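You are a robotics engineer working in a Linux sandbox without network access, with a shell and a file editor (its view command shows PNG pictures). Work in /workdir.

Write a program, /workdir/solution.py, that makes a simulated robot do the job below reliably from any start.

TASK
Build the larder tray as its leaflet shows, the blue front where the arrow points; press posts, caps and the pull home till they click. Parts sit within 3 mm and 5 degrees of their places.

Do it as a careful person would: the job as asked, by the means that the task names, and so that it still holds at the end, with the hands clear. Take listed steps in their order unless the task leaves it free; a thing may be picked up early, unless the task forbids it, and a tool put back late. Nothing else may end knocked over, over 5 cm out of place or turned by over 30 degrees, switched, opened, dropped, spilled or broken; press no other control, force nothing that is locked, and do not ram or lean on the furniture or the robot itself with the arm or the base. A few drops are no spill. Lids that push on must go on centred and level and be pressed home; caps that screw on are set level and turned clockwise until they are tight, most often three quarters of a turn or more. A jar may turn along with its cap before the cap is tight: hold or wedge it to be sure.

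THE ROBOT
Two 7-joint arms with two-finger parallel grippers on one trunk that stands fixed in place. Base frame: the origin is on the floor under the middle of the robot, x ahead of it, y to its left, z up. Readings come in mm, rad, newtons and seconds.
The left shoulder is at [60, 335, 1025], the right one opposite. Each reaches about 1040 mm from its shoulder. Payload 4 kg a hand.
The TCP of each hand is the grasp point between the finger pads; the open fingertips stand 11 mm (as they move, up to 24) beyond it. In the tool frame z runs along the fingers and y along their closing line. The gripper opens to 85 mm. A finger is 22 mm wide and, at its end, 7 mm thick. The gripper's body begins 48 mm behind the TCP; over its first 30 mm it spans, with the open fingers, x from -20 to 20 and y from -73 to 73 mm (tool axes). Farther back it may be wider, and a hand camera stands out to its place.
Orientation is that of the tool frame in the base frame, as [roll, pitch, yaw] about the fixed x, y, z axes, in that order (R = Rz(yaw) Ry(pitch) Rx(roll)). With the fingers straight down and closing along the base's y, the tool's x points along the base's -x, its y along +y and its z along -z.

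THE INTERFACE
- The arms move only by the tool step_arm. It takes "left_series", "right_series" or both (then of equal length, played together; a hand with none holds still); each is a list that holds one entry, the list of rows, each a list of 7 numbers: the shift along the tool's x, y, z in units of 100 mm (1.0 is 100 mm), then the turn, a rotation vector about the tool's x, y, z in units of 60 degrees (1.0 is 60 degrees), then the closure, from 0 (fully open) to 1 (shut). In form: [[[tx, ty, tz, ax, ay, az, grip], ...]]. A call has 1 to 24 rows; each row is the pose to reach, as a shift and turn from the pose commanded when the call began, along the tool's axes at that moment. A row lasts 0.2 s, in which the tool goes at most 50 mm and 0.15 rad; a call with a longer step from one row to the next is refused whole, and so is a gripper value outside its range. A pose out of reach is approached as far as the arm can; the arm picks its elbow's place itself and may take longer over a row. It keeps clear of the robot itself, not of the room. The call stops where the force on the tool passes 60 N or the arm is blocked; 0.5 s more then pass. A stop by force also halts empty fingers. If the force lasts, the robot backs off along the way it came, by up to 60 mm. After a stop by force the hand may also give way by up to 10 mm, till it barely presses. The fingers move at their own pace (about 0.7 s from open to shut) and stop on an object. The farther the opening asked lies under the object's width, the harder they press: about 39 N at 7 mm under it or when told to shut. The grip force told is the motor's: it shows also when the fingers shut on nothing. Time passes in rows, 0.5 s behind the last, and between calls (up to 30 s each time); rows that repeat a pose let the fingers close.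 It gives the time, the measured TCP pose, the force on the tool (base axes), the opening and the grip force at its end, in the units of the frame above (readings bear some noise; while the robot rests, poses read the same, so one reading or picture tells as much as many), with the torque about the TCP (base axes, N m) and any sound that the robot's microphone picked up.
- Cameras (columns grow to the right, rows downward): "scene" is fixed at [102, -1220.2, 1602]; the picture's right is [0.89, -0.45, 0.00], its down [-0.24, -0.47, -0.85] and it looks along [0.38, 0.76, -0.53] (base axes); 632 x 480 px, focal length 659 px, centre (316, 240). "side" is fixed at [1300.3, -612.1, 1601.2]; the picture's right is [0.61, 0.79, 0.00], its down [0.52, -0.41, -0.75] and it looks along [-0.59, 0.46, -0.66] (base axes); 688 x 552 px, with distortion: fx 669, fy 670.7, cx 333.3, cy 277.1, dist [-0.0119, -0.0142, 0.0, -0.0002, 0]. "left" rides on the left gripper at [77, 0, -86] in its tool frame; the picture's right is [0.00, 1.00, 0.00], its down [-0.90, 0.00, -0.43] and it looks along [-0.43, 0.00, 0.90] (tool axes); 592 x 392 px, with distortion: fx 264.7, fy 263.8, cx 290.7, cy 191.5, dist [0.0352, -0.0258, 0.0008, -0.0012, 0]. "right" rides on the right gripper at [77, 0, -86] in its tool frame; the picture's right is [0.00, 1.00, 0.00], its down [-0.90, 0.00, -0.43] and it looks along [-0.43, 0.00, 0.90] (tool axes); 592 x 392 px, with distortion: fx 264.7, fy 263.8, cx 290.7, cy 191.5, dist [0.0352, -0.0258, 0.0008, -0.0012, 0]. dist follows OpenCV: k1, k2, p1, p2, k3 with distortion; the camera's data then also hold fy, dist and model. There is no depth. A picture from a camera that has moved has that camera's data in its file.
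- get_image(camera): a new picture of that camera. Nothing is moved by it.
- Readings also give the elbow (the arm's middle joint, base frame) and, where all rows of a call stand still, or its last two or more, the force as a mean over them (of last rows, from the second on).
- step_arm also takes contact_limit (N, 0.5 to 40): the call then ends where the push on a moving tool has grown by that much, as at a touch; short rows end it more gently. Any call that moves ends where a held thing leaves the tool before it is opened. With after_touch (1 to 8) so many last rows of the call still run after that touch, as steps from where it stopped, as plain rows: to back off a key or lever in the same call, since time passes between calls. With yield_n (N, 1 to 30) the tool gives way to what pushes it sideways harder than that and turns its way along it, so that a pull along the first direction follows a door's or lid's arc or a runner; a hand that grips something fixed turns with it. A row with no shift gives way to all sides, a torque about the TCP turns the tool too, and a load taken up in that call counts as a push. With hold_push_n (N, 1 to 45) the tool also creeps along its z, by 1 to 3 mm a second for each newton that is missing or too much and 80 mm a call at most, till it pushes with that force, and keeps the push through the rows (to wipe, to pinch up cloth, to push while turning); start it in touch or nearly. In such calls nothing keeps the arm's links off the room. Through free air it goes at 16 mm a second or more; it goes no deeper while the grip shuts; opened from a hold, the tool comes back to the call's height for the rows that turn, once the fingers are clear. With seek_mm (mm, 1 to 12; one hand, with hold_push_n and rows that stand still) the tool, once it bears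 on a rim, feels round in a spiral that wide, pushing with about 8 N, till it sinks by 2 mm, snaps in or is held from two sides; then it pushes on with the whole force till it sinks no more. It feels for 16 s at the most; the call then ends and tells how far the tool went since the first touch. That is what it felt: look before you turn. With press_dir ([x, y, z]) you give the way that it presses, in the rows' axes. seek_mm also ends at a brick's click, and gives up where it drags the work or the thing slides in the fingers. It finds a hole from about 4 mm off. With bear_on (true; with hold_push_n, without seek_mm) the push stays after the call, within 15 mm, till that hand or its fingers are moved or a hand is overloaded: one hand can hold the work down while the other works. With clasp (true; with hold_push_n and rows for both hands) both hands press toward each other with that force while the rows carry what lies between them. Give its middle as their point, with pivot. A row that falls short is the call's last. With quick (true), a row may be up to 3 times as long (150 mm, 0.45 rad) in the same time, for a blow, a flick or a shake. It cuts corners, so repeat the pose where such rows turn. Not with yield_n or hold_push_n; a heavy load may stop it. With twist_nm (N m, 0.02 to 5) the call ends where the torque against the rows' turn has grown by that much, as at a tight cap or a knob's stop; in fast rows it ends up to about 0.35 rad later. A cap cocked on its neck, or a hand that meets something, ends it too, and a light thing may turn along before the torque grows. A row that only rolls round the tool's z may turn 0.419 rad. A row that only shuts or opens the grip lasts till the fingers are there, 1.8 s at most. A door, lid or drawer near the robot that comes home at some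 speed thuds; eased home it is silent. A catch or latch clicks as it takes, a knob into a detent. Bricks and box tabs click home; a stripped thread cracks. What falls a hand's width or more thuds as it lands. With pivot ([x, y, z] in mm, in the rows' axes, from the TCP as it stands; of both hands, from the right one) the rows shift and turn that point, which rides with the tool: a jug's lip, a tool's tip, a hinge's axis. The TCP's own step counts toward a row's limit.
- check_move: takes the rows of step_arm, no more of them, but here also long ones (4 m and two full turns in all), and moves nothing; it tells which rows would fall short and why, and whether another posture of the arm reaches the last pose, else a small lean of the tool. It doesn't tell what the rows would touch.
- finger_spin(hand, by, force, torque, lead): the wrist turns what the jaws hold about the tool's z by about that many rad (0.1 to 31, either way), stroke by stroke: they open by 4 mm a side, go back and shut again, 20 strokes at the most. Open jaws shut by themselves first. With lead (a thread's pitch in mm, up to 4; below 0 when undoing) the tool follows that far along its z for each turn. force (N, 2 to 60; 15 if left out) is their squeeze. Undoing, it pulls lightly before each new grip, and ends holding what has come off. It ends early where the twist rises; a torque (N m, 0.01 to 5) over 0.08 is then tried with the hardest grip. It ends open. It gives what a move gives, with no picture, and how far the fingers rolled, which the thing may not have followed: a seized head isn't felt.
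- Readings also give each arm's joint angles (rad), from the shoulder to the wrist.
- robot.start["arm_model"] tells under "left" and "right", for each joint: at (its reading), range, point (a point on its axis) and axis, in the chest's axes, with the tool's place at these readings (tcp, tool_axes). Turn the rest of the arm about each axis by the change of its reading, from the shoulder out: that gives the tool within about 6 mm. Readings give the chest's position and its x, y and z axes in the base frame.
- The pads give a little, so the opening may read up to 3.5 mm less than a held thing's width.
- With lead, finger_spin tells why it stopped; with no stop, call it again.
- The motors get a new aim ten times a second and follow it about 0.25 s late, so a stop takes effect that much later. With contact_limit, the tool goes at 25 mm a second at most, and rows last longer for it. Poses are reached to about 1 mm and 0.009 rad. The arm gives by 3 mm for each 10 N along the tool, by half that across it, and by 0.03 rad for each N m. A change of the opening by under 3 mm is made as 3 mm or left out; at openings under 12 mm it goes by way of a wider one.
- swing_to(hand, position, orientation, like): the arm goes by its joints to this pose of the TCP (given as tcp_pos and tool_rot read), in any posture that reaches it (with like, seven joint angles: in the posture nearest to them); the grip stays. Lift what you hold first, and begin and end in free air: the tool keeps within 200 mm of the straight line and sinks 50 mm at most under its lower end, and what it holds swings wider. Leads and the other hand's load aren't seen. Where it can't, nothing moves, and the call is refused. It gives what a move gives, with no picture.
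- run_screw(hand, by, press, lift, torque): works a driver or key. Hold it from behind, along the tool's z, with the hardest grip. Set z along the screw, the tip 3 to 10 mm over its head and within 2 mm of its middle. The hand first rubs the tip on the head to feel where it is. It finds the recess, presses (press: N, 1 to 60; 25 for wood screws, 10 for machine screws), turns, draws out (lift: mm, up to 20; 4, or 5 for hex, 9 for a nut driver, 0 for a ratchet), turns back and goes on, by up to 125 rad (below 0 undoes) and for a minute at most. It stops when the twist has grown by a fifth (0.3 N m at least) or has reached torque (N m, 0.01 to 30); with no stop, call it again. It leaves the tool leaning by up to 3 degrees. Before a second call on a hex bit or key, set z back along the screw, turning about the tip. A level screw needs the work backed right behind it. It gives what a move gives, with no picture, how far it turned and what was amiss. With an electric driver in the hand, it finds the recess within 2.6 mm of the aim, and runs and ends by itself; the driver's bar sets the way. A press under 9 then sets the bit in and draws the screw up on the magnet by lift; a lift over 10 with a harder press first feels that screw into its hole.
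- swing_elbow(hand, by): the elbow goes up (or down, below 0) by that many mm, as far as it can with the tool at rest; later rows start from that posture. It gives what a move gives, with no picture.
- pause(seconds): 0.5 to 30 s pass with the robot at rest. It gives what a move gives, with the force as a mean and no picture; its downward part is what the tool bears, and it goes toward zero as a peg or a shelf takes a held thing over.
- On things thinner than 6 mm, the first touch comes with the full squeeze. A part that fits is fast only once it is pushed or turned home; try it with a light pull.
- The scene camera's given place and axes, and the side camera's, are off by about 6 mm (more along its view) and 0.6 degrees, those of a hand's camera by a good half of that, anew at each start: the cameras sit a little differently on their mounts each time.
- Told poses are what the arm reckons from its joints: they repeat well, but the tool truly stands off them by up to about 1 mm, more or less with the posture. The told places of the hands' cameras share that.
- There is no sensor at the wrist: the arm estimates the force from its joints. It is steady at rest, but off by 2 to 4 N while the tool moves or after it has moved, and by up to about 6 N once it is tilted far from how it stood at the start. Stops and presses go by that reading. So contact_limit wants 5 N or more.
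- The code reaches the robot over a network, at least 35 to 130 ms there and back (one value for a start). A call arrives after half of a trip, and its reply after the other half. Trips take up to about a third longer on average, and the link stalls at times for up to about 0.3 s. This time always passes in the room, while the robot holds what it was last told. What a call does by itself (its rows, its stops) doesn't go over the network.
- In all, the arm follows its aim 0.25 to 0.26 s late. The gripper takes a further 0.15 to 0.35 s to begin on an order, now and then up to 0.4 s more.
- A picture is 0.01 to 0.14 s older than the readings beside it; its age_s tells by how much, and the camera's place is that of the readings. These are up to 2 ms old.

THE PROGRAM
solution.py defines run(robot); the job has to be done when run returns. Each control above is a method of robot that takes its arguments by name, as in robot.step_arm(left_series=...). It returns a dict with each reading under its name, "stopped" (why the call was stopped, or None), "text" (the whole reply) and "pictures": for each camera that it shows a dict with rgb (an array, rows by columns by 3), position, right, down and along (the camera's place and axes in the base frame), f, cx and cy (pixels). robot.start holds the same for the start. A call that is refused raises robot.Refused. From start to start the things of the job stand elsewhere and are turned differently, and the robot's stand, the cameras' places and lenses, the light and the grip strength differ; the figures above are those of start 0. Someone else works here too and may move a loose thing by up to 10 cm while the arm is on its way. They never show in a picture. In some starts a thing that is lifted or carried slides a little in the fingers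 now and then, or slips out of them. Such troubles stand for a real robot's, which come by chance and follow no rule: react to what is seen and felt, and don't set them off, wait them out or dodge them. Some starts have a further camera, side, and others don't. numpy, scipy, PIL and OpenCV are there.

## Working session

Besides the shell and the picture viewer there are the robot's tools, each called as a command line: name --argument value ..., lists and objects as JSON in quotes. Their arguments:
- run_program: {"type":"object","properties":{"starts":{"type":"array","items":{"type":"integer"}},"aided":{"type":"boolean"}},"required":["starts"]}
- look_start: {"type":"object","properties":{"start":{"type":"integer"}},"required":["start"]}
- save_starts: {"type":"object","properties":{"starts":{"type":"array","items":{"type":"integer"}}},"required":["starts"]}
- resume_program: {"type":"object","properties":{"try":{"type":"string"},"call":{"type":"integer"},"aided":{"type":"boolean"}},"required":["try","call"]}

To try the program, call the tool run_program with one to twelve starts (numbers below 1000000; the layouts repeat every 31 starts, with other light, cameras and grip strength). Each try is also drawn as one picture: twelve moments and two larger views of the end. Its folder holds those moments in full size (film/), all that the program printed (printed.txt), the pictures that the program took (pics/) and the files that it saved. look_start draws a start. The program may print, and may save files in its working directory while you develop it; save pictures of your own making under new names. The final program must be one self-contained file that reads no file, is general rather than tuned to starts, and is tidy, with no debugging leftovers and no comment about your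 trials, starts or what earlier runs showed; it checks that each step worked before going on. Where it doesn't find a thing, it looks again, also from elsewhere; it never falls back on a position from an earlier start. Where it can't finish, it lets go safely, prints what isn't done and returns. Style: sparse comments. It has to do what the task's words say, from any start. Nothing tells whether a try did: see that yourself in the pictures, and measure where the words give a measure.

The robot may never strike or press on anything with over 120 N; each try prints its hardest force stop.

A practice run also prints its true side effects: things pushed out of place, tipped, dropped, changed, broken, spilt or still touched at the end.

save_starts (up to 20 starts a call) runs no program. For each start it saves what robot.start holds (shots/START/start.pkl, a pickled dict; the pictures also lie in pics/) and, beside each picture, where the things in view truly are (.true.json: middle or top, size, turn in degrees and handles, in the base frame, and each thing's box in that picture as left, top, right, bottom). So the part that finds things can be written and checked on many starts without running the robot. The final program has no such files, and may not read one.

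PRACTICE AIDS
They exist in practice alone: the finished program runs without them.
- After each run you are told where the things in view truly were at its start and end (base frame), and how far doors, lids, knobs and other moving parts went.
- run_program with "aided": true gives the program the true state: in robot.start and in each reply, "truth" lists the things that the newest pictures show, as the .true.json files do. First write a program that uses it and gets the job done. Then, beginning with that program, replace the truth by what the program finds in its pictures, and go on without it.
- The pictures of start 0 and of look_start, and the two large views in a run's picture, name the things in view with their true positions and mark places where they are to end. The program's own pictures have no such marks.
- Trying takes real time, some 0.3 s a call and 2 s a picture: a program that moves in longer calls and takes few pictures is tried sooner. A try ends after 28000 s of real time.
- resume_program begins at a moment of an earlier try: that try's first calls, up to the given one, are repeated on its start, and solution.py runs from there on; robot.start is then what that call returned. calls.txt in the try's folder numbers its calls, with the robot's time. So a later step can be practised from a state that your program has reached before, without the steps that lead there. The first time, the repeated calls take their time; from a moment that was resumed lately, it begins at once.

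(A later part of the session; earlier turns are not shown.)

```bash
cd /workdir; wc w/src/*.py; cat w/src/d_job.py | head -520
```

```text
   296   1925  12685 w/src/a_geo.py
   395   2949  23172 w/src/b_vis.py
   211   1213   9923 w/src/c_arm.py
   924   5824  49135 w/src/d_job.py
   169   1247  10137 w/src/z_dev.py
  1995  13158 105052 total
# ---------------------------------------------------------------- grips

HOVER = 14    # over the first gate, where a held part is measured
POOR_MATCH, GOOD_MATCH = 0.45, 0.72    # shares of a part's edges that are found where they should be
LOOKOUTS = [(-150, -330), (-150, -60), (20, -470), (160, 0), (140, -330), (-150, 300), (20, 470), (140, 330)]
PAD = np.array([(x, 0, -z) for x in np.linspace(-10, 10, 11) for z in np.r_[0.5:8, 9:37:2]])    # from the fingertip


@dataclass(eq=False)
class Grip:
    cost: float
    pose: np.ndarray     # of the tool in the part's frame
    patch: np.ndarray    # middle of the contact
    roll: float          # of the hand against the part, till the jaws have turned it
    width: float
    opening: float

    def __post_init__(self):
        self.approach = about(self.patch, turn(X, self.roll)) @ self.pose


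@dataclass
class Plan:
    cost: float
    arm: Arm
    grip: Grip
    goal: np.ndarray = None    # None if the part must change hands first
    way: np.ndarray = None     # from the part to where the hand comes from
    lift: np.ndarray = None
    drag: np.ndarray = None    # of the part, before it is gripped


def cheapest(plans):
    return min(filter(None, plans), key=lambda plan: plan.cost, default=None)


@functools.lru_cache(None)
def grip_pose(kind, pitch, depth):
    """Tool pose in the part's frame with the pads centred on it, and the middle of their contact."""
    length = tip(kind.thick)
    tool = at(0, 0, kind.top - depth + 11 * abs(math.sin(pitch * DEG))) @ lean(pitch) @ at(z=-length)
    pad = apply(tool, [(x, 0, length - z) for x in np.linspace(-11, 11, 12) for z in np.linspace(0, 37, 25)])
    patch = pad[(pad[:, Z] < kind.top) & (pad[:, Z] > kind.low[Z])].mean(0)
    return at(-patch[X]) @ tool, at(z=patch[Z])


@functools.lru_cache(None)
def grips(kind):
    """The grips from above with which a part can be mounted."""
    sides, found = [turn(Z, angle) for angle in ((0, 180) if len(kind.turns) < 4 else kind.turns)], []
    sides += [CAP_FLIP @ side for side in sides if kind is CAP]
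    for pitch, depth, offset, side, roll in itertools.product(kind.pitches, kind.depths, kind.offsets, sides, kind.rolls):
        tool, patch = side @ at(offset) @ np.array(grip_pose(kind, pitch, depth))
        cost = 0.3 * abs(pitch - 20) + 0.3 * abs(offset) + 26 * (1 - depth / kind.depths[0]) + 1.5 * abs(roll)
        found.append(Grip(cost, tool, patch, roll, kind.thick, kind.thick + 9 + 0.3 * abs(roll)))
    return found


def odd_grip(kind, numbers):
    """A grip from any side, or None. Numbers in [-1, 1] choose its axis, side, place, direction, roll and play."""
    axes = np.nonzero(kind.half < 31)[0]
    axis = axes[int((numbers[0] + 1) / 2.001 * len(axes))]
    point = kind.middle + numbers[2:5] * (kind.half + 1) * (np.arange(3) != axis)
    tips = at(*point) @ (turn(Z, 90), at(), turn(X, 90))[axis] @ turn(Z, 180 * (numbers[1] > 0)) @ turn(Y, 200 * numbers[5])
    width, roll = 2 * kind.half[axis], 65 * numbers[6] * abs(numbers[6])
    touch = np.all([within(apply(tips @ at(y=sign * (width / 2 - 1)), PAD), kind.solids) for sign in SIGNS], 0)
    areas = touch * np.where(PAD[:, Z] > -8, 2, 4)
    if areas.sum() < 60:
        return None
    patch = tips @ at(*np.average(PAD, 0, areas))
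    lever = norm(patch[:3, 3] - kind.middle)
    cost = (2000 + 25 * lever) / areas.sum() + 0.1 * lever + abs(roll) * (0.5 if width < 7 else 1.2)
    grip = Grip(cost, tips @ at(z=-tip(width)), patch, roll, width, round(width + 10 + 4 * numbers[7] + 0.2 * abs(roll)))
    hands = np.concatenate([grip.approach @ hand_solids(grip.opening), grip.pose @ hand_solids(round(width) + 4)])
    return grip if grip.opening <= 85 and gap(hands, kind.solids, 2) > 1.5 else None


def upright(kind, grip):
    """The grip on a part that looks alike several ways up, told so that it comes from above."""
    return replace(grip, pose=min((kind.turned(X, angle) @ grip.pose for angle in kind.tumbles), key=lambda pose: pose[Z, Z]))


def compatible(a, b):
    """Whether two hands can come to these grips, and leave them, one after the other."""
    return all(gap(a.pose @ at(z=-i) @ hand_solids(round(a.width) + 10), b.pose @ at(z=-j) @ hand_solids(round(b.width) + 14)) > room
               for i, j, room in ((0, 0, 7), (0, 30, 7), (30, 0, 7), (90, 0, 30), (0, 80, 30)))


def over_seat(arm, kind, seat, hold, height):
    """Tool pose that holds the part at a height over its seat, or None if that is out of reach.

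    At the arm's full stretch a long part leans towards the robot, as far as its play allows.
    """
    engaged = np.clip(kind.gates[-1] - height, 0, kind.top)
    for roll in np.arange(0, math.atan2(kind.play, max(engaged, 12)) / DEG + 0.01, 0.25):
        for sign in SIGNS:
            tool = at(z=height) @ seat @ about(at(z=engaged / 2), turn(X, sign * roll)) @ inv(hold)
            if arm.reaches(tool):
                return tool
    return None


def release_height(arm, kind, seat, hold, world):
    """How far down the hand can go with the part; a pane slides the rest of the way in its grooves."""
    for height in range(0, 66 if kind is PANE else 1, 3):
        tool = over_seat(arm, kind, seat, hold, height)
        if tool is not None and gap(arm.hand(tool, kind.thick + 9), world) > (5 if kind is PANE else 1.5):
            return height
    return None


def delivery_cost(arm, kind, seat, grip, world, room=6):
    if (seat @ grip)[Z, Z] > -0.3 or norm(arm.stretch(seat @ grip)) > REACH + 30:
        return math.inf
    hover = over_seat(arm, kind, seat, inv(grip), kind.gates[0] + HOVER + 10)
    height = release_height(arm, kind, seat, inv(grip), world) if hover is not None and arm.easy(hover) else None
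    if height is None:
        return math.inf
    last = over_seat(arm, kind, seat, inv(grip), height)
    room = min(room, gap(arm.hand(last, kind.thick + 9), world))
    return 0.5 * height + 3 * apart(seat @ grip, last)[1] + 2 * max(0, 6 - room) + arm.effort(last)


# ---------------------------------------------------------------- the job

class Job:
    def __init__(self, robot):
        self.robot = Link(robot)
        self.arms = [Arm(self.robot, 'left'), Arm(self.robot, 'right')]
        self.base = Thing('base', BASE)
        self.fixtures = Thing('fixtures', FIXTURES, ORANGE)
        self.parts = [Thing(*entry) for entry in LEAFLET]
        self.last_view = {}
        self.handled = None
        self.returning = False
        self.rng = np.random.default_rng(0)
        self.tried = []    # tool poses at which the present step has gripped already

    def other(self, arm):
        return self.arms[arm is self.arms[0]]

    def things(self, *without):
        return [t for t in (self.base, self.fixtures, *self.parts) if t.pose is not None and t not in without]

    def solids(self, *without):
        return np.concatenate([boxes((0, 1, 0, 1, 0, 1))] + [thing.solids for thing in self.things(*without)])

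    # -------- moving

    def route(self, arm, goal):
        """Poses that lead to the goal clear of everything: straight, or up, across and down."""
        other = self.other(arm)
        world, rival = self.solids(arm.load), np.concatenate([other.hand(), other.links()])

        def room(tool):
            body = arm.whole(tool)
            return min(gap(body, world), gap(body, rival) - 12)

        def leg(a, b, needed):
            poses = [arm.drawn_in(pose) for pose in steps(a, b, 13, 2.7)]
            return poses[2::3] + poses[-1:] if all(room(pose) > needed for pose in poses[::-1]) else None

        start = arm.aim
        tight = min(12, room(start) - 1), np.clip(gap(arm.body(goal), world) - 1, 1, 12)
        if room(arm.drawn_in(goal)) <= tight[1]:
            return None
        low = min(start[2, 3], goal[2, 3])
        for height in low + np.arange(0, 360, 20):
            a, b = (at(z=max(0, height - pose[2, 3])) @ pose for pose in (start, goal))
            across = room(arm.drawn_in(a)) > 12 and leg(a, b, 12)
            legs = across and [leg(start, a, tight[0]), across, leg(b, goal, tight[1])]
            if legs and all(legs):
                return legs[0][:len(legs[0]) * (height > start[2, 3])] + across + legs[2][:len(legs[2]) * (height > goal[2, 3])]
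        return None

    def try_travel(self, arm, goal):
        if max(apart(arm.aim, goal)) < 1:
            return True
        poses = self.route(arm, goal)
        if not poses or not arm.can_follow(poses):
            return False
        arm.move(*poses, speed=48)
        return True

    def travel(self, arm, goal):
        if self.try_travel(arm, goal):
            return
        for each in (self.other(arm), arm):
            if each is arm or not each.load:
                self.park(each)
                if self.try_travel(arm, goal):
                    return
        raise Setback(f'no free way for the {arm.name} arm')

    def park(self, arm):
        """Takes the arm out of the way and gives it its plain posture."""
        other = self.other(arm)
        for _ in range(2):
            arrived, rise = self.try_travel(arm, arm.park), at(z=max(0, arm.park[Z, 3] - arm.aim[Z, 3]))
            if arrived or any(self.try_travel(arm, arm.drawn_in(at(-back, arm.side * out) @ rise @ arm.aim))
                              for back, out in ((100, 150), (100, 0), (0, 0), (0, -100))):
                break
            self.try_travel(arm, arm.drawn_in(arm.aim @ at(z=-100)))
            if not other.load:
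                self.try_travel(other, other.park)
        else:
            raise Setback(f'the {arm.name} arm cannot withdraw')
        if not arm.load and (not arrived or abs(arm.joints[[2, 4, 6]]).max() > 0.9):
            arm.swing_home()

    # -------- looking

    def hands(self, arm):
        return np.concatenate([arm.hand()[:-1], self.other(arm).hand(), self.other(arm).links()])

    def look(self, arm):
        for _ in range(3):
            picture = self.robot('get_image', camera=arm.name)['pictures'][arm.name]
            if norm(picture['position'] - (arm.pose @ CAMERA)[:3, 3]) < 1.8:
                break
            arm.read(self.robot('pause', seconds=0.5))
        self.last_view[arm] = View(arm, picture, self.hands(arm))
        return self.last_view[arm]

    def overlook(self, point, distance):
        """A picture of the place from above, by the nearer hand if it can get there."""
        for arm in sorted(self.arms, key=lambda arm: norm(arm.shoulder - point)):
            self.park(self.other(arm))
            for pitch in (20, 35):
                if self.try_travel(arm, arm.drawn_in(aimed(point, distance, lean(pitch)))):
                    arm.open_wide()
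                    return self.look(arm)
        raise Setback('no hand can look over the table')

    def look_round(self, point, distance, part=None):
        """Pictures of a place from up to three sides."""
        arm = min(self.arms, key=lambda arm: norm(arm.shoulder - point))
        world, screens, options, views, rays = self.solids(), self.solids(part), [], [], []
        for bearing, roll, pitch in itertools.product((-50, -25, 0, 25, 50), (-35, -18, 0, 18, 35), (5, 25, 45, 60)):
            tool = aimed(point, distance, turn(Z, bearing) @ turn(X, roll) @ lean(pitch))
            eye = (tool @ CAMERA)[:3, 3]
            if arm.easy(tool) and gap(arm.hand(tool, 85), world) > 20:
                blind = hidden(eye, point + CUBE * [10, 10, 2] + [0, 0, 4], screens, 0).mean()
                options.append((tool, unit(eye - point), 300 * blind))

        def cost(option):
            tool, ray, blind = option
            alike = sum(max(0, 55 - math.acos(min(1, ray @ other)) / DEG) for other in rays)
            return arm.effort(tool) + 0.1 * apart(arm.aim, tool)[1] + 60 * abs(ray[Z] - 0.83) + alike + blind

        self.park(self.other(arm))
        if arm.tangled():
            self.park(arm)
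        while options and len(views) < 3:
            options.sort(key=cost)
            tool, ray, _ = options.pop(0)
            if self.try_travel(arm, tool):
                arm.open_wide()
                views.append(self.look(arm))
                rays.append(ray)
        return views

    def locate_cap(self, spot):
        """The pose of the cap that lies at the spot, or None."""
        views = self.look_round(spot, 160)
        if len(views) < 2:
            return None
        cap = Thing('cap', CAP, pose=guess_cap(views, spot, self.base.pose))
        share = adjust(views, [([cap], cap.pose, spread(2, 2, 2, 4, 4, 4))], self.solids, (2.5, 2, 1.5))[cap]
        drop = min(np.arange(-6, 6.1, 0.25), key=lambda z: abs(gap(at(z=-z) @ cap.solids, self.solids())))
        return right_way_up(views, at(z=-drop) @ cap.pose) if share > 0.55 and abs(drop) < 5 else None

    def loose_caps(self):
        """Looks over the table for the caps whose place is not known; returns those whose place then is."""
        caps = [part for part in self.parts if part.kind is CAP and not part.done]
        lost = [cap for cap in caps if cap.pose is None]
        for x, y in LOOKOUTS:
            if lost:
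                view = self.overlook(apply(self.base.pose, [x, y, BOARD_TOP]), 330)
                for spot in grey_spots(view, self.base.pose, self.solids()):
                    if lost and all(norm(cap.centre - spot) > 20 for cap in caps if cap not in lost):
                        lost[0].pose = self.locate_cap(spot)
                        lost = [cap for cap in caps if cap.pose is None]
        return [cap for cap in caps if cap not in lost]

    def settle(self, views, part):
        """Fits a roughly known part, trying it every way up. Returns the share of its edges that match."""
        adjust(views, [self.tray()], self.solids, (4, 2))
        kind, rough, world, fits = part.kind, part.pose, self.solids(part), []
        floors = np.concatenate([self.base.solids, self.fixtures.solids[:2]])
        for yaw, pitch in itertools.product((0, 180), range(0, 360, 30 if kind is PULL else 180)):
            part.pose = rough @ kind.turned(Z, yaw) @ kind.turned(Y, pitch)
            for sigma in (spread(3, 3, 3, 3, 3, 3), spread(1, 1, 1, 1, 1, 1)):
                sigma[3:] *= np.minimum(1, 50 / np.sqrt(kind.half @ kind.half - kind.half ** 2))
                frame = part.pose @ at(*kind.middle)
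                search(views, part, world, frame, sigma, 12)
                share = adjust(views, [([part], frame, 2 * sigma)], self.solids, (2.5, 2, 1.5))[part]
                if not fits and kind.half[X] > 40:
                    slide(views, part, world)
                    rough = part.pose
            part.pose = at(z=min(3, -gap(part.solids, floors, 0))) @ part.pose
            share *= -5 < gap(part.solids, world) < 6
            fits.append(((share - 0.5) * sum(len(view.visible(part, world)[0]) for view in views), share, part.pose))
        _, share, pose = max(fits, key=lambda fit: fit[0])
        part.pose = max((pose @ kind.turned(X, angle) for angle in kind.tumbles), key=lambda pose: pose[Z, Z])
        if kind is CAP:
            part.pose = right_way_up(views, part.pose)
        return share

    def find_again(self, part):
        """Looks for the part round the place where it was last, then all over the table."""
        frame, spots, best = self.base.pose, LOOKOUTS, (0.55, None)
        likely = [frame @ place for place in (part.seat, part.home) if place is not None]
        if part.pose is not None:
            likely.append(part.pose)
            last = np.clip(apply(inv(frame), part.centre)[:2], *TABLE)
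            spots = [last] if part.kind is CAP else [last, *spots]    # loose_caps searches on for a cap
        for x, y in spots:
            part.pose, views, clues = None, [], []
            for distance in (300, max(180, 1.6 * part.kind.half[X])):
                spot = apply(frame, [x, y, 30]) if part.pose is None else part.centre
                views += self.look_round(spot, distance, part)
                clues += [Clues(view, part, frame, self.things(part)) for view in views[len(clues):]]
                if clues:
                    part.pose = guess_part(clues, frame, self.solids(part), likely)
                    likely.append(part.pose)
            share = self.settle(views, part) if clues else 0
            if share > 0.65:
                return
            if share > best[0] and len(spots) > 1:
                best = share, part.pose
        part.pose = best[1]
        if part.pose is None and part.kind is not CAP:
            raise Setback(f'{part.name} is lost')

    def sort_panels(self):
        """Takes the blue one of the two panels for the front. Their top edges show the colour best."""
        back, front = [part for part in self.parts if part.kind is PANEL]
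        edge = [[(x, y, PANEL.top) for y in (-2, 0, 2)] for x in range(-70, 41, 5)]
        for distance in (240, 300, 200):
            view = self.overlook((back.centre + front.centre) / 2 + [-20, 0, 45], distance)
            lead = np.median(np.subtract(*(blueness(view.colour(apply(p.pose, edge))).max(1) for p in (front, back))))
            if lead < -0.06:
                back.home, front.home, back.pose, front.pose = front.home, back.home, front.pose, back.pose
            if abs(lead) > 0.06:
                return
        raise Setback('the blue front was not found')

    def find_base(self):
        for arm in self.arms:
            arm.jaws(85)
            arm.swing_home()
        for arm, x, inward in [(arm, x, inward) for x, inward in ((110, 370), (40, 170)) for arm in self.arms]:
            self.travel(arm, at(x, -arm.side * inward, 30) @ arm.park)
            views = [self.look(arm)]
            self.base.pose = guess_base(views[0])
            search(views, self.base, self.solids(self.base), self.base.pose, spread(5, 5, 12, 0, 0, 2))
            group = [self.base], self.base.pose, spread(9, 9, 20, 0, 0, 3)
            if adjust(views, [group], self.solids, (5, 3, 2))[self.base] > 0.6:
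                return views
            self.base.pose = None
            self.park(arm)
        raise Setback('the base plate was not found')

    def calibrate(self):
        """Finds the base plate and, from several views of it, how each camera sits on its hand."""
        views = self.find_base()
        for rise, enough in ((0, 0.7), (40, 0.6)):
            self.lay_out()
            middle = self.base.pose[:3, 3]
            for arm in self.arms:
                spun = [at(*middle + [-75, 40 * arm.side, 165]) @ lean(8) @ turn(Z, spin) for spin in (-60, 60)]
                for tool in [aimed(middle, 280, lean(25)), *spun, aimed(middle, 270, lean(55))]:
                    if self.try_travel(arm, at(z=rise) @ tool):
                        views.append(self.look(arm))
                self.park(arm)
            group = [self.base], self.base.pose, spread(9, 9, 9, 0, 0, 1)
            share = adjust(views, [group], self.solids, (12, 9, 7, 5, 3, 2, 1.5), calibrate=True)[self.base]
            if share > enough and len(views) > 8:
                return self.lay_out()
        raise Setback('the cameras could not be calibrated')

    def lay_out(self):
        self.fixtures.pose = self.base.pose
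        for part in self.parts:
            if part.done or part.home is not None:
                part.pose = self.base.pose @ (part.seat if part.done else part.home)

    def tray(self):
        """The base and the posts that are fast in it, as a group to fit."""
        posts = [part for part in self.parts if part.done and part.kind is POST]
        return [self.base, *posts], self.base.pose, spread(0.8, 0.8, 0, 0, 0, 0.2)

    def fit(self, views, part, frame, sigma, good=GOOD_MATCH):
        """Fits a part near its expected pose, together with the tray; tells whether it was there."""
        adjust(views, [self.tray()], self.solids, (4, 2))
        expected = part.pose
        best = POOR_MATCH, expected
        for widen in (1, 3, 7):
            part.pose = expected
            search(views, part, self.solids(part), frame, sigma * widen, 3 + 3 * widen)
            share = adjust(views, [self.tray(), ([part], frame, sigma * widen)], self.solids, (2.5, 2, 1.5))[part]
            if share > best[0] + 0.03:
                best = share, part.pose
            if best[0] > good:
                break
        part.pose = best[1]
        return best[0] > POOR_MATCH

    def measure(self, arm, afresh=False):
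        """Finds how the held part sits in the fingers."""
        part, views = arm.load, [self.look(each) for each in self.arms]
        play = arm.pose @ at(z=12), spread(2.5, 0.6, 2.5, 0.5, 2, 0.4)
        seen = self.fit(views, part, *play)
        if afresh and slide(views, part, self.solids(part)):
            seen = self.fit(views, part, *play)
        if not seen:
            raise Setback(f'{part.name} was not seen in the fingers')
        arm.hold = inv(arm.pose) @ part.pose

    def watch(self, arm, part, tools):
        """Sends the other hand to where its camera best shows the part that arm holds at these poses."""
        helper, world = self.other(arm), self.solids(part)
        ghosts = [Thing(part.name, part.kind, pose=tool @ arm.hold) for tool in tools]
        busy = [np.concatenate([arm.hand(tool), arm.links(tool)]) for tool in tools]
        own = [self.last_view[arm].imagined(tool, arm.hand(tool)[:-1]) for tool in tools]
        taken = np.concatenate([*busy, *(ghost.solids for ghost in ghosts), arm.hand(at(z=60) @ tools[0]), arm.links()])
        target, options = np.mean([ghost.centre for ghost in ghosts], 0), []
        for bearing, pitch, distance in itertools.product(range(-30, 106, 15), (48, 60, 72), (210, 260, 330)):
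            tool = aimed(target, distance, lean(pitch, -helper.side * bearing))
            hand = helper.hand(tool, 85)
            if helper.easy(tool) and gap(hand, world) > 15 and gap(np.concatenate([hand, helper.links(tool)]), taken) > 30:
                views = [self.last_view[helper].imagined(tool, np.concatenate([hand[:-1], b])) for b in busy]
                options.append((sum(doubt(pair, ghost, world) for *pair, ghost in zip(own, views, ghosts)), tool))
        helper.open_wide()
        if not any(self.try_travel(helper, tool) for _, tool in sorted(options, key=lambda option: option[0])[:20]):
            raise Setback(f'{part.name} cannot be watched')

    # -------- handling

    def seats(self, part):
        return [(0, part.seat @ turn(Z, angle)) for angle in part.kind.turns]

    def resting_places(self):
        """Free places on the board for a cap: upright or, at a price, on its edge."""
        turns = [turn(Z, angle) for angle in CAP.turns]
        on_edge = [a @ at(6, 0, CAP.high[X]) @ turn(Y, -90) @ b for a in turns for b in turns]
        spots = [at(-150, y, BOARD_TOP) for y in range(-360, 361, 60)]
        return [(price + 0.04 * abs(spot[1, 3] - best), spot @ pose) for spot in spots
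                if gap(self.base.pose @ spot @ boxes((-25, 25, -38, 38, 2, 30)), self.solids()) > 0
                for price, best, poses in ((0, 0, turns), (60, -300, on_edge)) for pose in poses]

    def repeats(self, tool):
        return sum(max(apart(tool, earlier)) < 18 for earlier in self.tried)

    def plan(self, part, goals, world=None):
        """The easiest way to take the part straight to one of the goals, each a price and a pose in the kit's frame."""
        kind, options, best = part.kind, [], None
        world = self.solids(part) if world is None else world
        for grip, arm in itertools.product(grips(kind), self.arms):
            tool = part.pose @ grip.approach
            if tool[Z, Z] < -0.3 and arm.easy(tool) and arm.reaches(shifted(tool, upward(tool), 60)) and self.repeats(tool) < 3:
                options.append((grip.cost + arm.effort(tool) + 10 * self.repeats(tool), arm, tool, grip))
        for first, arm, tool, grip in sorted(options, key=lambda option: option[0]):
            if best and first >= best.cost:
                break
            way, other = upward(tool), self.other(arm)
            path = [tool, shifted(tool, way, 25), shifted(tool, way, 60), at(z=35) @ shifted(tool, way, 60)]
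            room = gap(np.concatenate([arm.hand(tool, grip.width), *(arm.hand(pose, grip.opening) for pose in path)]), world)
            if room < 1.5 or gap(arm.whole(path[2]), other.whole(other.park)) < 35:
                continue
            for price, goal in goals:
                seat = self.base.pose @ goal
                swing = apart(tool, seat @ grip.pose)[1]
                cost = first + price + 0.05 * swing
                if swing < 140 and not (best and cost >= best.cost):
                    cost += delivery_cost(arm, kind, seat, grip.pose, world, room)
                    best = cheapest([best, cost < math.inf and Plan(cost, arm, grip, goal, way, np.array([0, 0, 1]))])
        return best

    def deliveries(self, arm, part, goals):
        """The plans by which the arm could mount the part if it were handed to it, cheapest first."""
        kind, world, plans = part.kind, self.solids(part), []
        for grip, (price, goal) in itertools.product(grips(kind), goals):
            cost = math.inf if grip.roll else grip.cost + price + delivery_cost(arm, kind, self.base.pose @ goal, grip.pose, world)
            if cost < math.inf:
                plans += [Plan(cost, arm, replace(grip, pose=kind.turned(X, angle) @ grip.pose), goal) for angle in kind.tumbles]
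        return sorted(plans, key=lambda plan: plan.cost)

    def fingertips(self, part, points):
        """Yields the arms and poses that put shut fingertips on the first point and have room at the others too."""
        world = self.solids(part)
        for arm, pitch, yaw in itertools.product(self.arms, range(15, 55, 5), (0, 45, 90)):
            slant = lean(pitch, heading(self.base.pose) - arm.side * yaw) @ at(11, 0, -tip(0))
            tools = [at(*point) @ slant for point in points]
            if all(arm.easy(at(z=25) @ tool) and arm.reaches(tool) and gap(arm.hand(tool, 0), world) > 1.5 for tool in tools):
                yield arm, tools[0]

    def drag_line(self, part, drag):
        """The way of the part's top if it can be dragged so far and still rests on something, else None."""
        world, rise = self.solids(part), abs(part.pose[Z, :3])
        shifts = np.outer(np.linspace(0, 1, 2 + int(norm(drag) / 20)), drag)
        end = at(*drag - [0, 0, 3.5]) @ part.pose @ at(*part.kind.middle) @ np.diag([*part.kind.half, 1])
        halves = [end @ at(*0.6 * sign * axis) @ np.diag([*1 - 0.6 * axis, 1]) for axis in np.eye(3)[rise < 0.5] for sign in SIGNS]
        spot = apply(inv(self.base.pose), end[:3, 3])[:2]
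        line = part.centre + [0, 0, part.kind.half[rise.argmax()] / rise.max()] + shifts
        sound = (rise.max() > 0.95 and (spot > TABLE[0] + 25).all() and (spot < TABLE[1] - 25).all()
                 and all(gap(at(*shift + [0, 0, 2.5]) @ part.solids, world) > -1 for shift in shifts[1:])
                 and all(gap(half[None], world) < 0 for half in halves) and any(self.fingertips(part, line)))
        return line if sound else None

    def rescue(self, part, goals, reach=0):
        """Searches for a way to lift a part from wherever it has fallen, best so that the other hand can take it over.

        With a reach, the part may first be dragged by up to that distance.
        """
        world, elite = self.solids(part), []
        takers = {arm: self.deliveries(self.other(arm), part, goals)[:300:7] for arm in self.arms}
        draggable = functools.lru_cache(None)(lambda *drag: self.drag_line(part, np.array(drag)) is not None)
```

```bash
cd /workdir; sed -n 520,930p w/src/d_job.py
```

```text
        def rate(numbers, bar):
            grip, arm = odd_grip(part.kind, numbers), self.arms[int(numbers[8] > 0)]
            if not grip or grip.cost > bar or (part.pose @ grip.approach)[Z, Z] > -0.15:
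                return None
            drag = np.r_[3 * np.round(reach / 3 * numbers[11:] * abs(numbers[11:])), 0]
            tool, solids = at(*drag) @ part.pose @ grip.approach, at(*drag) @ part.solids
            way, lift, back = -tool[:3, Z], unit([*0.6 * numbers[9:11] ** 3, 1]), tool @ at(z=-60)
            strain = sum(arm.excess(pose, (75, 112, 140)) for pose in (tool, back, shifted(tool, lift, 40)))
            cost = grip.cost + arm.effort(tool) + 30 * (1 - lift[Z]) + 40 * self.repeats(tool) + 3 * strain + 0.05 * norm(drag)
            if cost > bar:
                return None
            poses = [shifted(tool, way, mm) for mm in (0, 15, 35, 60)] + [at(z=mm) @ back for mm in (20, 50)]
            hands = [arm.hand(pose, grip.opening) for pose in poses]
            hands += [arm.hand(shifted(tool, lift, mm), grip.width + 2) for mm in (0, 12, 30, 55)]
            ample = 7 if reach else 4
            room = min(gap(np.concatenate(hands), world, ample), gap(arm.links(back), world, 20) - 13)
            graze = gap(np.concatenate([shifted(solids, lift, mm) for mm in (6, 14, 25, 40, 60)]), world, 0)
            sound = room > 0.6 and not strain
            cost += 3 * (ample - room) + 12 * max(0, 1.5 - room) - 4 * graze + 30 * (not sound)
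            if cost > bar or reach and not draggable(*drag):
                return None
            cost += next((0.3 * plan.cost for plan in takers[arm] if compatible(grip, plan.grip)), 40)
            return cost, numbers, sound and Plan(cost, arm, grip, None, way, lift, drag)

        samples = self.rng.uniform(-1, 1, (40000 if reach else 12000, 13))
        for size in np.geomspace(0.25, 0.03, 20 if reach else 10):
            for numbers in samples:
                rating = rate(numbers, elite[-1][0] if len(elite) == 40 else math.inf)
                elite = sorted(elite + [rating] * bool(rating), key=lambda rating: rating[0])[:40]
            if not elite:
                break
            parents = np.array([numbers for _, numbers, _ in elite])[self.rng.integers(len(elite), size=600)]
            samples = np.clip(parents + self.rng.normal(size=parents.shape) * size * (self.rng.random(parents.shape) < 0.5), -1, 1)
        return cheapest(plan for _, _, plan in elite)

    def touch(self, part, points):
        """Brings shut fingertips to just above the first point; returns the arm and its pose on that point."""
        options = list(self.fingertips(part, points))
        if not options:
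            raise Setback(f'no fingertip can reach {part.name}')
        arm, tool = min(options, key=lambda option: sum(apart(option[0].aim, option[1])))
        arm.jaws(0)
        self.travel(arm, at(z=25) @ tool)
        arm.move(at(z=2) @ tool, speed=8)
        return arm, tool

    def drag_clear(self, part, goals):
        """Draws a part that lies flat to where it can be gripped, with a fingertip on its top."""
        plan = self.rescue(part, goals, 150)
        if not plan:
            raise Setback(f'{part.name} cannot be gripped')
        arm, tool = self.touch(part, self.drag_line(part, plan.drag))
        end = at(*plan.drag) @ tool
        arm.move(arm.sunk(tool, 8), speed=3, touching=True)
        arm.move(arm.sunk(end, 8), speed=6, touching=True)
        arm.move(at(z=1) @ end, at(z=40) @ end, speed=10)
        part.pose = at(*plan.drag) @ part.pose

    def at_home(self, part):
        return part.home is not None and norm(apply(self.base.pose @ part.home, part.kind.middle) - part.centre) < 8

    def pick(self, part, goals):
        """Looks at the part from close by, grips it and lifts it. Returns the arm and the goal that its grip suits."""
        self.handled = part
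        for _ in range(3):
            plan, before = self.plan(part, goals) or self.rescue(part, goals), part.pose
            if not plan:
                self.drag_clear(part, goals)
                raise Setback(f'{part.name} had to be drawn clear')
            arm, grip = plan.arm, plan.grip
            self.tried.append(part.pose @ grip.approach)
            self.park(self.other(arm))
            if arm.tangled():
                self.park(arm)
            arm.jaws(grip.opening)
            self.travel(arm, shifted(part.pose @ grip.approach, plan.way, 60))
            play = ((part.pose, spread(2.5, 1.5, 0.3, 0, 0, 0.7)) if self.at_home(part) else
                    (at(*part.centre), spread(1.2, 1.2, 0.3, 0.3, 0.3, 1), GOOD_MATCH if part.kind is CAP else POOR_MATCH))
            if not self.fit([self.look(arm)], part, *play):
                raise Setback(f'{part.name} was not found')
            if max(apart(before, part.pose)) < 5:
                break
        tool, at_home = part.pose @ grip.approach, self.at_home(part)
        if not self.wrist_allows(plan, part):
            raise Setback(f'the wrist could not carry {part.name} from there')
        arm.move(shifted(tool, plan.way, 30), speed=20, rest=0)
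        blocked = arm.move(tool, speed=10, contact_limit=10) and apart(arm.pose, tool)[0] > 2.5
        if not blocked and arm.take(part, grip):
            lifts = [arm.drawn_in(shifted(arm.aim, plan.lift, mm)) for mm in range(28, 30 if at_home else 160, 20)]
            free = next((k for k, pose in enumerate(lifts) if gap(arm.body(pose), self.solids(part)) > 12), len(lifts))
            if not arm.move(*lifts[:free + 1], speed=10, contact_limit=8):
                return arm, plan.goal
            arm.move(tool, speed=5, touching=True)
            arm.let_go(plan.way)
            raise Setback(f'{part.name} is stuck')
        arm.move(shifted(tool, plan.way, 50), speed=15)
        raise Setback(f'the fingers missed {part.name}')

    def wrist_allows(self, plan, part):
        """A loaded hand cannot change its posture, so the way to the goal must be open before it grips."""
        arm = plan.arm
        if plan.goal is None:
            return True
        over = at(z=max(part.kind.gates) + HOVER) @ self.base.pose @ plan.goal @ upright(part.kind, plan.grip).pose
        lifted = at(z=max(0, over[Z, 3] - arm.aim[Z, 3])) @ arm.aim
        if arm.can_follow([arm.drawn_in(pose) for pose in steps(lifted, over, 48, 8.2)], alone=True):
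            return True
        self.park(arm)
        return False

    def meetings(self, giver, plans, refused):
        """Yields both hands' poses and a plan for passing the part on in the air, easiest first, none like a refused one."""
        part, taker, world, options = giver.load, self.other(giver), self.solids(giver.load), []
        spots = self.rng.uniform([-120, -250, 170], [-40, 250, 260], (2500, 3))
        middles = self.base.pose @ rigid(np.c_[spots, Rotation.random(len(spots), self.rng).as_rotvec()])
        for tool in middles @ inv(giver.hold @ at(*part.kind.middle)):
            if giver.easy(tool) and giver.easy(tool @ at(z=-90)) and gap(giver.whole(tool), world) > 25:
                first = giver.effort(tool) + np.dot(apart(giver.aim, tool), (0.03, 0.15))
                for plan in plans:
                    meet = tool @ giver.hold @ plan.grip.pose
                    if taker.easy(meet) and taker.easy(meet @ at(z=-80)):
                        options.append((first + plan.cost + taker.effort(meet) + 40 * self.repeats(meet), tool, meet, plan))
        for _, tool, meet, plan in sorted(options, key=lambda option: option[0]):
            if any(apart(meet, other)[1] < 30 for other in refused):
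                continue
            before, after = taker.whole(meet @ at(z=-80)), giver.whole(tool @ at(z=-90))
            if min(gap(before, giver.links(tool)), gap(after, taker.links(meet)), gap(before, world),
                   gap(taker.links(meet), giver.whole(tool)), gap(giver.links(tool @ at(z=-90)), taker.whole(meet))) > 35:
                yield tool, meet, plan

    def second_grips(self, giver, goals):
        """Plans for the other hand: in a grip for mounting the part, else in one that leaves room for such a grip."""
        part, taker, held = giver.load, self.other(giver), replace(giver.grip, pose=inv(giver.hold))
        plans = (plan for plan in self.deliveries(taker, part, goals) if compatible(held, plan.grip))
        yield list(itertools.islice(plans, 40))
        later = self.deliveries(giver, part, goals)[:40]
        odd = (odd_grip(part.kind, numbers * (np.arange(8) != 6)) for numbers in self.rng.uniform(-1, 1, (5000, 8)))
        plans = (Plan(grip.cost, taker, grip) for grip in sorted(filter(None, odd), key=lambda grip: grip.cost)
                 if compatible(held, grip) and any(compatible(grip, plan.grip) for plan in later))
        yield list(itertools.islice(plans, 40))

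    def meet(self, giver, goals):
        """Brings the hands face to face; returns the plan for the second one."""
        part, taker, refused = giver.load, self.other(giver), []
        self.park(taker)
        for plans in filter(None, self.second_grips(giver, goals)):
            for tool, meet, plan in itertools.islice(self.meetings(giver, plans, refused), 30):
                if self.try_travel(giver, tool) and self.try_travel(taker, part.pose @ plan.grip.pose @ at(z=-80)):
                    self.tried.append(meet)
                    if self.wrist_allows(plan, part):
                        return plan
                    refused.append(meet)
        raise Setback(f'{part.name} cannot change hands')

    def hand_over(self, giver, goals):
        """Passes the held part to the other hand. Returns that arm and the goal that its grip suits."""
        part, taker = giver.load, self.other(giver)
        for _ in range(3):
            plan, expected = self.meet(giver, goals), giver.hold
            taker.jaws(plan.grip.width + 14)
            self.measure(giver, afresh=True)
            if compatible(replace(giver.grip, pose=inv(giver.hold)), plan.grip) and max(apart(expected, giver.hold)) < 12:
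                break
        else:
            raise Setback(f'{part.name} shifts in the fingers')
        tool = part.pose @ plan.grip.pose
        taker.move(tool @ at(z=-50), speed=15, rest=0)
        if taker.move(tool, speed=10, contact_limit=8) or not taker.take(part, upright(part.kind, plan.grip)):
            taker.move(tool @ at(z=-80), speed=15)
            raise Setback(f'the second hand missed {part.name}')
        giver.let_go(-giver.aim[:3, Z])
        giver.move(giver.aim @ at(z=-40), speed=20)
        return taker, plan.goal

    def bring(self, arm, goal, goals, gates):
        """Places the held part at the goal; without one, at whichever of the goals suits after a change of hands."""
        for _ in range(3):
            if goal is None:
                arm, goal = self.hand_over(arm, goals)
        if goal is None:
            raise Setback(f'no grip suits {arm.load.name}')
        self.place(arm, goal, gates)

    def skirt(self, arm, goal):
        """Carries a small part round the tray, not across it: no hand could fetch it out of a compartment."""
        start, end = (apply(inv(self.base.pose) @ tool @ arm.hold, arm.load.kind.middle) for tool in (arm.aim, goal))
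        corners = [np.array([x, y, end[Z]]) for x in (-135, 135) for y in (-195, 195)]
        ways = [np.array([start, *via, end]) for count in range(3) for via in itertools.permutations(corners, count)]
        inside = boxes((-85, 85, -145, 145, -99, 999))
        way = min(ways, key=lambda way: norm(np.diff(way, axis=0), axis=1).sum() + 100 * (way[:, X] > 100).sum()
                  + 1000 * sum(hidden(a, b[None], inside, 0)[0] for a, b in zip(way, way[1:])))
        for corner in way[1:-1]:
            self.try_travel(arm, arm.drawn_in(at(*self.base.pose[:3, :3] @ (corner - end)) @ goal))

    def height(self, part, goal):
        """How far the higher end of the part stands over the goal."""
        ends = [(x, 0, 0) for x in (part.kind.low[X], part.kind.high[X])]
        return apply(inv(self.base.pose @ goal) @ part.pose, ends)[:, Z].max()

    def sway(self, part, goal, gate):
        """How far along a cross divider the notch that it meets stands off: the long divider may lean in its groove."""
        if part.kind is not CROSS or gate != CROSS.gates[1]:
            return 0
        mate = next(other for other in self.parts if other.kind is LONG)
        seat = mate.pose = self.base.pose @ mate.seat
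        self.fit(list(self.last_view.values()), mate, seat @ at(z=2.5), spread(0.3, 0.2, 0.1, 6, 0, 0.1))
        sway = apply(inv(self.base.pose @ goal) @ mate.pose, [0, 0, gate])[X]
        mate.pose = seat
        return sway

    def place(self, arm, goal, gates):
        """Lowers the held part to the goal, seeing that it passes each gate, and lets go."""
        part, kind = arm.load, arm.load.kind

        def tool(height, x=0.0, y=0.0, skew=0.0):
            seat = self.base.pose @ goal @ at(x, y) @ turn(Z, skew / max(kind.high[X], 40) / DEG)
            pose = over_seat(arm, kind, seat, arm.hold, height)
            return arm.drawn_in(at(z=height) @ seat @ inv(arm.hold)) if pose is None else pose

        def passed(gate):
            self.measure(arm)
            return self.height(part, goal) < gate - 1.8

        hover, lowest = max(gates, default=8) + HOVER, min(gates, default=8) - 5
        if kind in (CAP, PULL):
            self.skirt(arm, tool(hover))
        self.travel(arm, tool(hover))
        self.watch(arm, part, [tool(hover), tool(lowest)])
        for look in range(3):
            self.measure(arm, afresh=not look)
            distance, angle = apart(arm.aim, tool(hover))
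            arm.move(tool(hover), speed=10)
            if distance < 2.5 and angle < 1:
                break
        if gap(arm.hand(tool(lowest)), self.solids(part)) < -3:
            raise Setback(f'{part.name} sits too badly in the fingers')
        for gate in gates:
            for attempt in range(8):
                x = self.sway(part, goal, gate) if attempt else 0
                if attempt:
                    arm.move(at(z=7) @ arm.aim, speed=4, rest=attempt == 3)
                if attempt == 3:
                    self.measure(arm, afresh=True)
                arm.move(tool(gate + 2, x), speed=8, rest=2)
                arm.move(tool(gate - 5, x), speed=1.5, touching=True)
                if passed(gate):
                    break
                if attempt:
                    sizes = np.linspace(0.5, 1.5 + 0.4 * attempt, 22)
                    arm.move(*[tool(gate - 4.5, x + s * math.cos(k + attempt), s * math.sin(k + attempt), s * math.sin(0.45 * k))
                               for k, s in enumerate(sizes)], tool(gate - 4.5, x), touching=True)
                    if passed(gate):
                        break
            else:
                raise Setback(f'{part.name} does not go in')
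        end = release_height(arm, kind, self.base.pose @ goal, arm.hold, self.solids(part))
        end = end or (-1 if kind is not PANE or end == 0 else lowest - 7)
        arm.move(*[tool(h) for h in np.linspace(lowest, end, 3 + int((lowest - end) / 5))], speed=8, touching=True)
        arm.let_go()
        part.pose = self.base.pose @ goal

    def homes(self, part):
        return [(0, part.home @ turn(Z, angle)) for angle in part.kind.turns]

    def put_back(self, arm):
        """Returns the held part to its holder."""
        part, grip = arm.load, inv(arm.hold)

        def cost(goal):
            seat = self.base.pose @ goal
            return 0.05 * apart(arm.aim, seat @ grip)[1] + delivery_cost(arm, part.kind, seat, grip, self.solids(part))

        goal = min((goal for _, goal in self.homes(part)), key=cost)
        self.bring(arm, goal if cost(goal) < math.inf else None, self.homes(part), part.kind.holder)

    def set_down(self, arm):
        """Lowers the held part to the table beside the board and lets go."""
        spots = [self.base.pose @ at(x, 510 * arm.side, 120) for x in (-40, -120, 40)]
        spot = max(spots, key=lambda spot: gap(spot @ boxes((-30, 30, -30, 30, -140, 0)), self.solids(arm.load), 8))
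        self.travel(arm, arm.drawn_in(at(*spot[:3, 3] - arm.load.centre) @ arm.aim))
        arm.move(arm.drawn_in(at(z=-160) @ arm.aim), speed=10, contact_limit=6)
        arm.let_go()

    def seated(self, part):
        if part.pose is None:
            return False
        distance, angle = min((apart(self.base.pose @ seat, part.pose) for _, seat in self.seats(part)), key=sum)
        unpressed = 2.3 * bool(part.kind.button)
        return distance < 2.2 + unpressed and angle < 4 + unpressed and self.height(part, part.seat) < 2 + unpressed

    def check(self, part):
        """Looks whether the part sits in its seat."""
        if not self.fit([self.look(arm) for arm in self.arms], part, part.pose, spread(1, 1, 2, 1.5, 1, 0.5), 0.6):
            raise Setback(f'{part.name} is not in its place')
        if not self.seated(part):
            raise Setback(f'{part.name} does not sit right')

    def press(self, part):
        """Presses on the part with shut fingertips till it clicks."""
        arm, tool = self.touch(part, [apply(part.pose, part.kind.button)])
        light = arm.sunk(tool, 9)
        arm.move(light, speed=3, touching=True)
        for force in range(17, 68, 5):
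            if not self.robot.clicked:
                arm.move(*[arm.sunk(tool, force)] * 2, light, speed=49, touching=True)
        arm.move(at(z=1) @ tool, at(z=40) @ tool, speed=10)
        if not self.robot.clicked:
            raise Setback(f'{part.name} did not click')

    # -------- the steps

    def regrip(self, cap):
        """Sets a cap down in a better place or position."""
        places = self.resting_places()
        self.bring(*self.pick(cap, places), places, ())
        spot, cap.pose = cap.centre, None
        cap.pose = self.locate_cap(spot)

    def clear_caps(self):
        """Moves the caps that no hand could take once the tray stands."""
        tray = self.base.pose @ boxes((-104, 104, -164, 164, 0, 110))
        world = np.concatenate([self.fixtures.solids, tray])
        for cap in self.loose_caps():
            if not self.plan(cap, self.resting_places(), world) and self.plan(cap, self.resting_places()):
                self.regrip(cap)

    def choose_cap(self, part):
        """The caps are all alike: lets the one that is easiest to bring to this seat be the part."""
        for _ in range(4):
            plans = {cap: self.plan(cap, self.seats(part)) for cap in self.loose_caps()}
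            if not plans:
                raise Setback(f'{part.name} was not found')
            if any(plans.values()):
                cap = min(filter(plans.get, plans), key=lambda cap: plans[cap].cost)
                part.pose, cap.pose = cap.pose, part.pose
                return
            self.regrip(max(plans, key=lambda cap: cap.pose[Z, Z]))
        raise Setback(f'{part.name} cannot be brought to its post')

    def mount(self, part):
        self.handled = part
        if not self.seated(part):
            if part.kind is CAP:
                self.choose_cap(part)
            arm, goal = self.pick(part, self.seats(part))
            self.robot.clicked = False
            self.bring(arm, goal, self.seats(part), part.kind.gates)
            part.seat = inv(self.base.pose) @ part.pose
            self.check(part)
        if part.kind.button:
            if not self.robot.clicked:
                self.press(part)
            part.pose = self.base.pose @ part.seat
        part.done = True

    def recover(self):
        """Frees the hands and finds out where the part is now."""
        for arm in self.arms:
            if gap(arm.body(arm.pose), self.solids(arm.load)) < 15:
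                arm.move(arm.drawn_in(shifted(arm.aim, upward(arm.aim), 30)), speed=10, contact_limit=15)
        for arm in self.arms:
            if arm.load and arm.load.home is not None and not self.returning:
                self.returning = True
                self.put_back(arm)
            elif arm.load:
                self.set_down(arm)
        self.returning = False
        if self.handled:
            self.find_again(self.handled)

    def persist(self, step, tries=12):
        """Tries a step till it works, and puts things in order after each setback."""
        self.handled, self.tried = None, []
        for attempt in range(tries):
            try:
                if attempt:
                    self.recover()
                return step()
            except Setback as setback:
                print(f'Setback: {setback}')
        raise Setback('too many setbacks in one step')

    def build(self):
        self.calibrate()
        self.persist(self.sort_panels)
        self.persist(self.clear_caps)
        for part in self.parts:
            self.persist(functools.partial(self.mount, part))

    def withdraw(self, arm):
        if arm.load:
            self.set_down(arm)
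        self.park(arm)


def run(robot):
    job = Job(robot)
    for step in (job.build, *(functools.partial(job.withdraw, arm) for arm in job.arms)):
        try:
            step()
        except Exception as error:
            print(f'Stopped: {error}')
    missing = [part.name for part in job.parts if not part.done]
    print(f'Not done: {", ".join(missing)}' if missing else 'The tray is built.')
```

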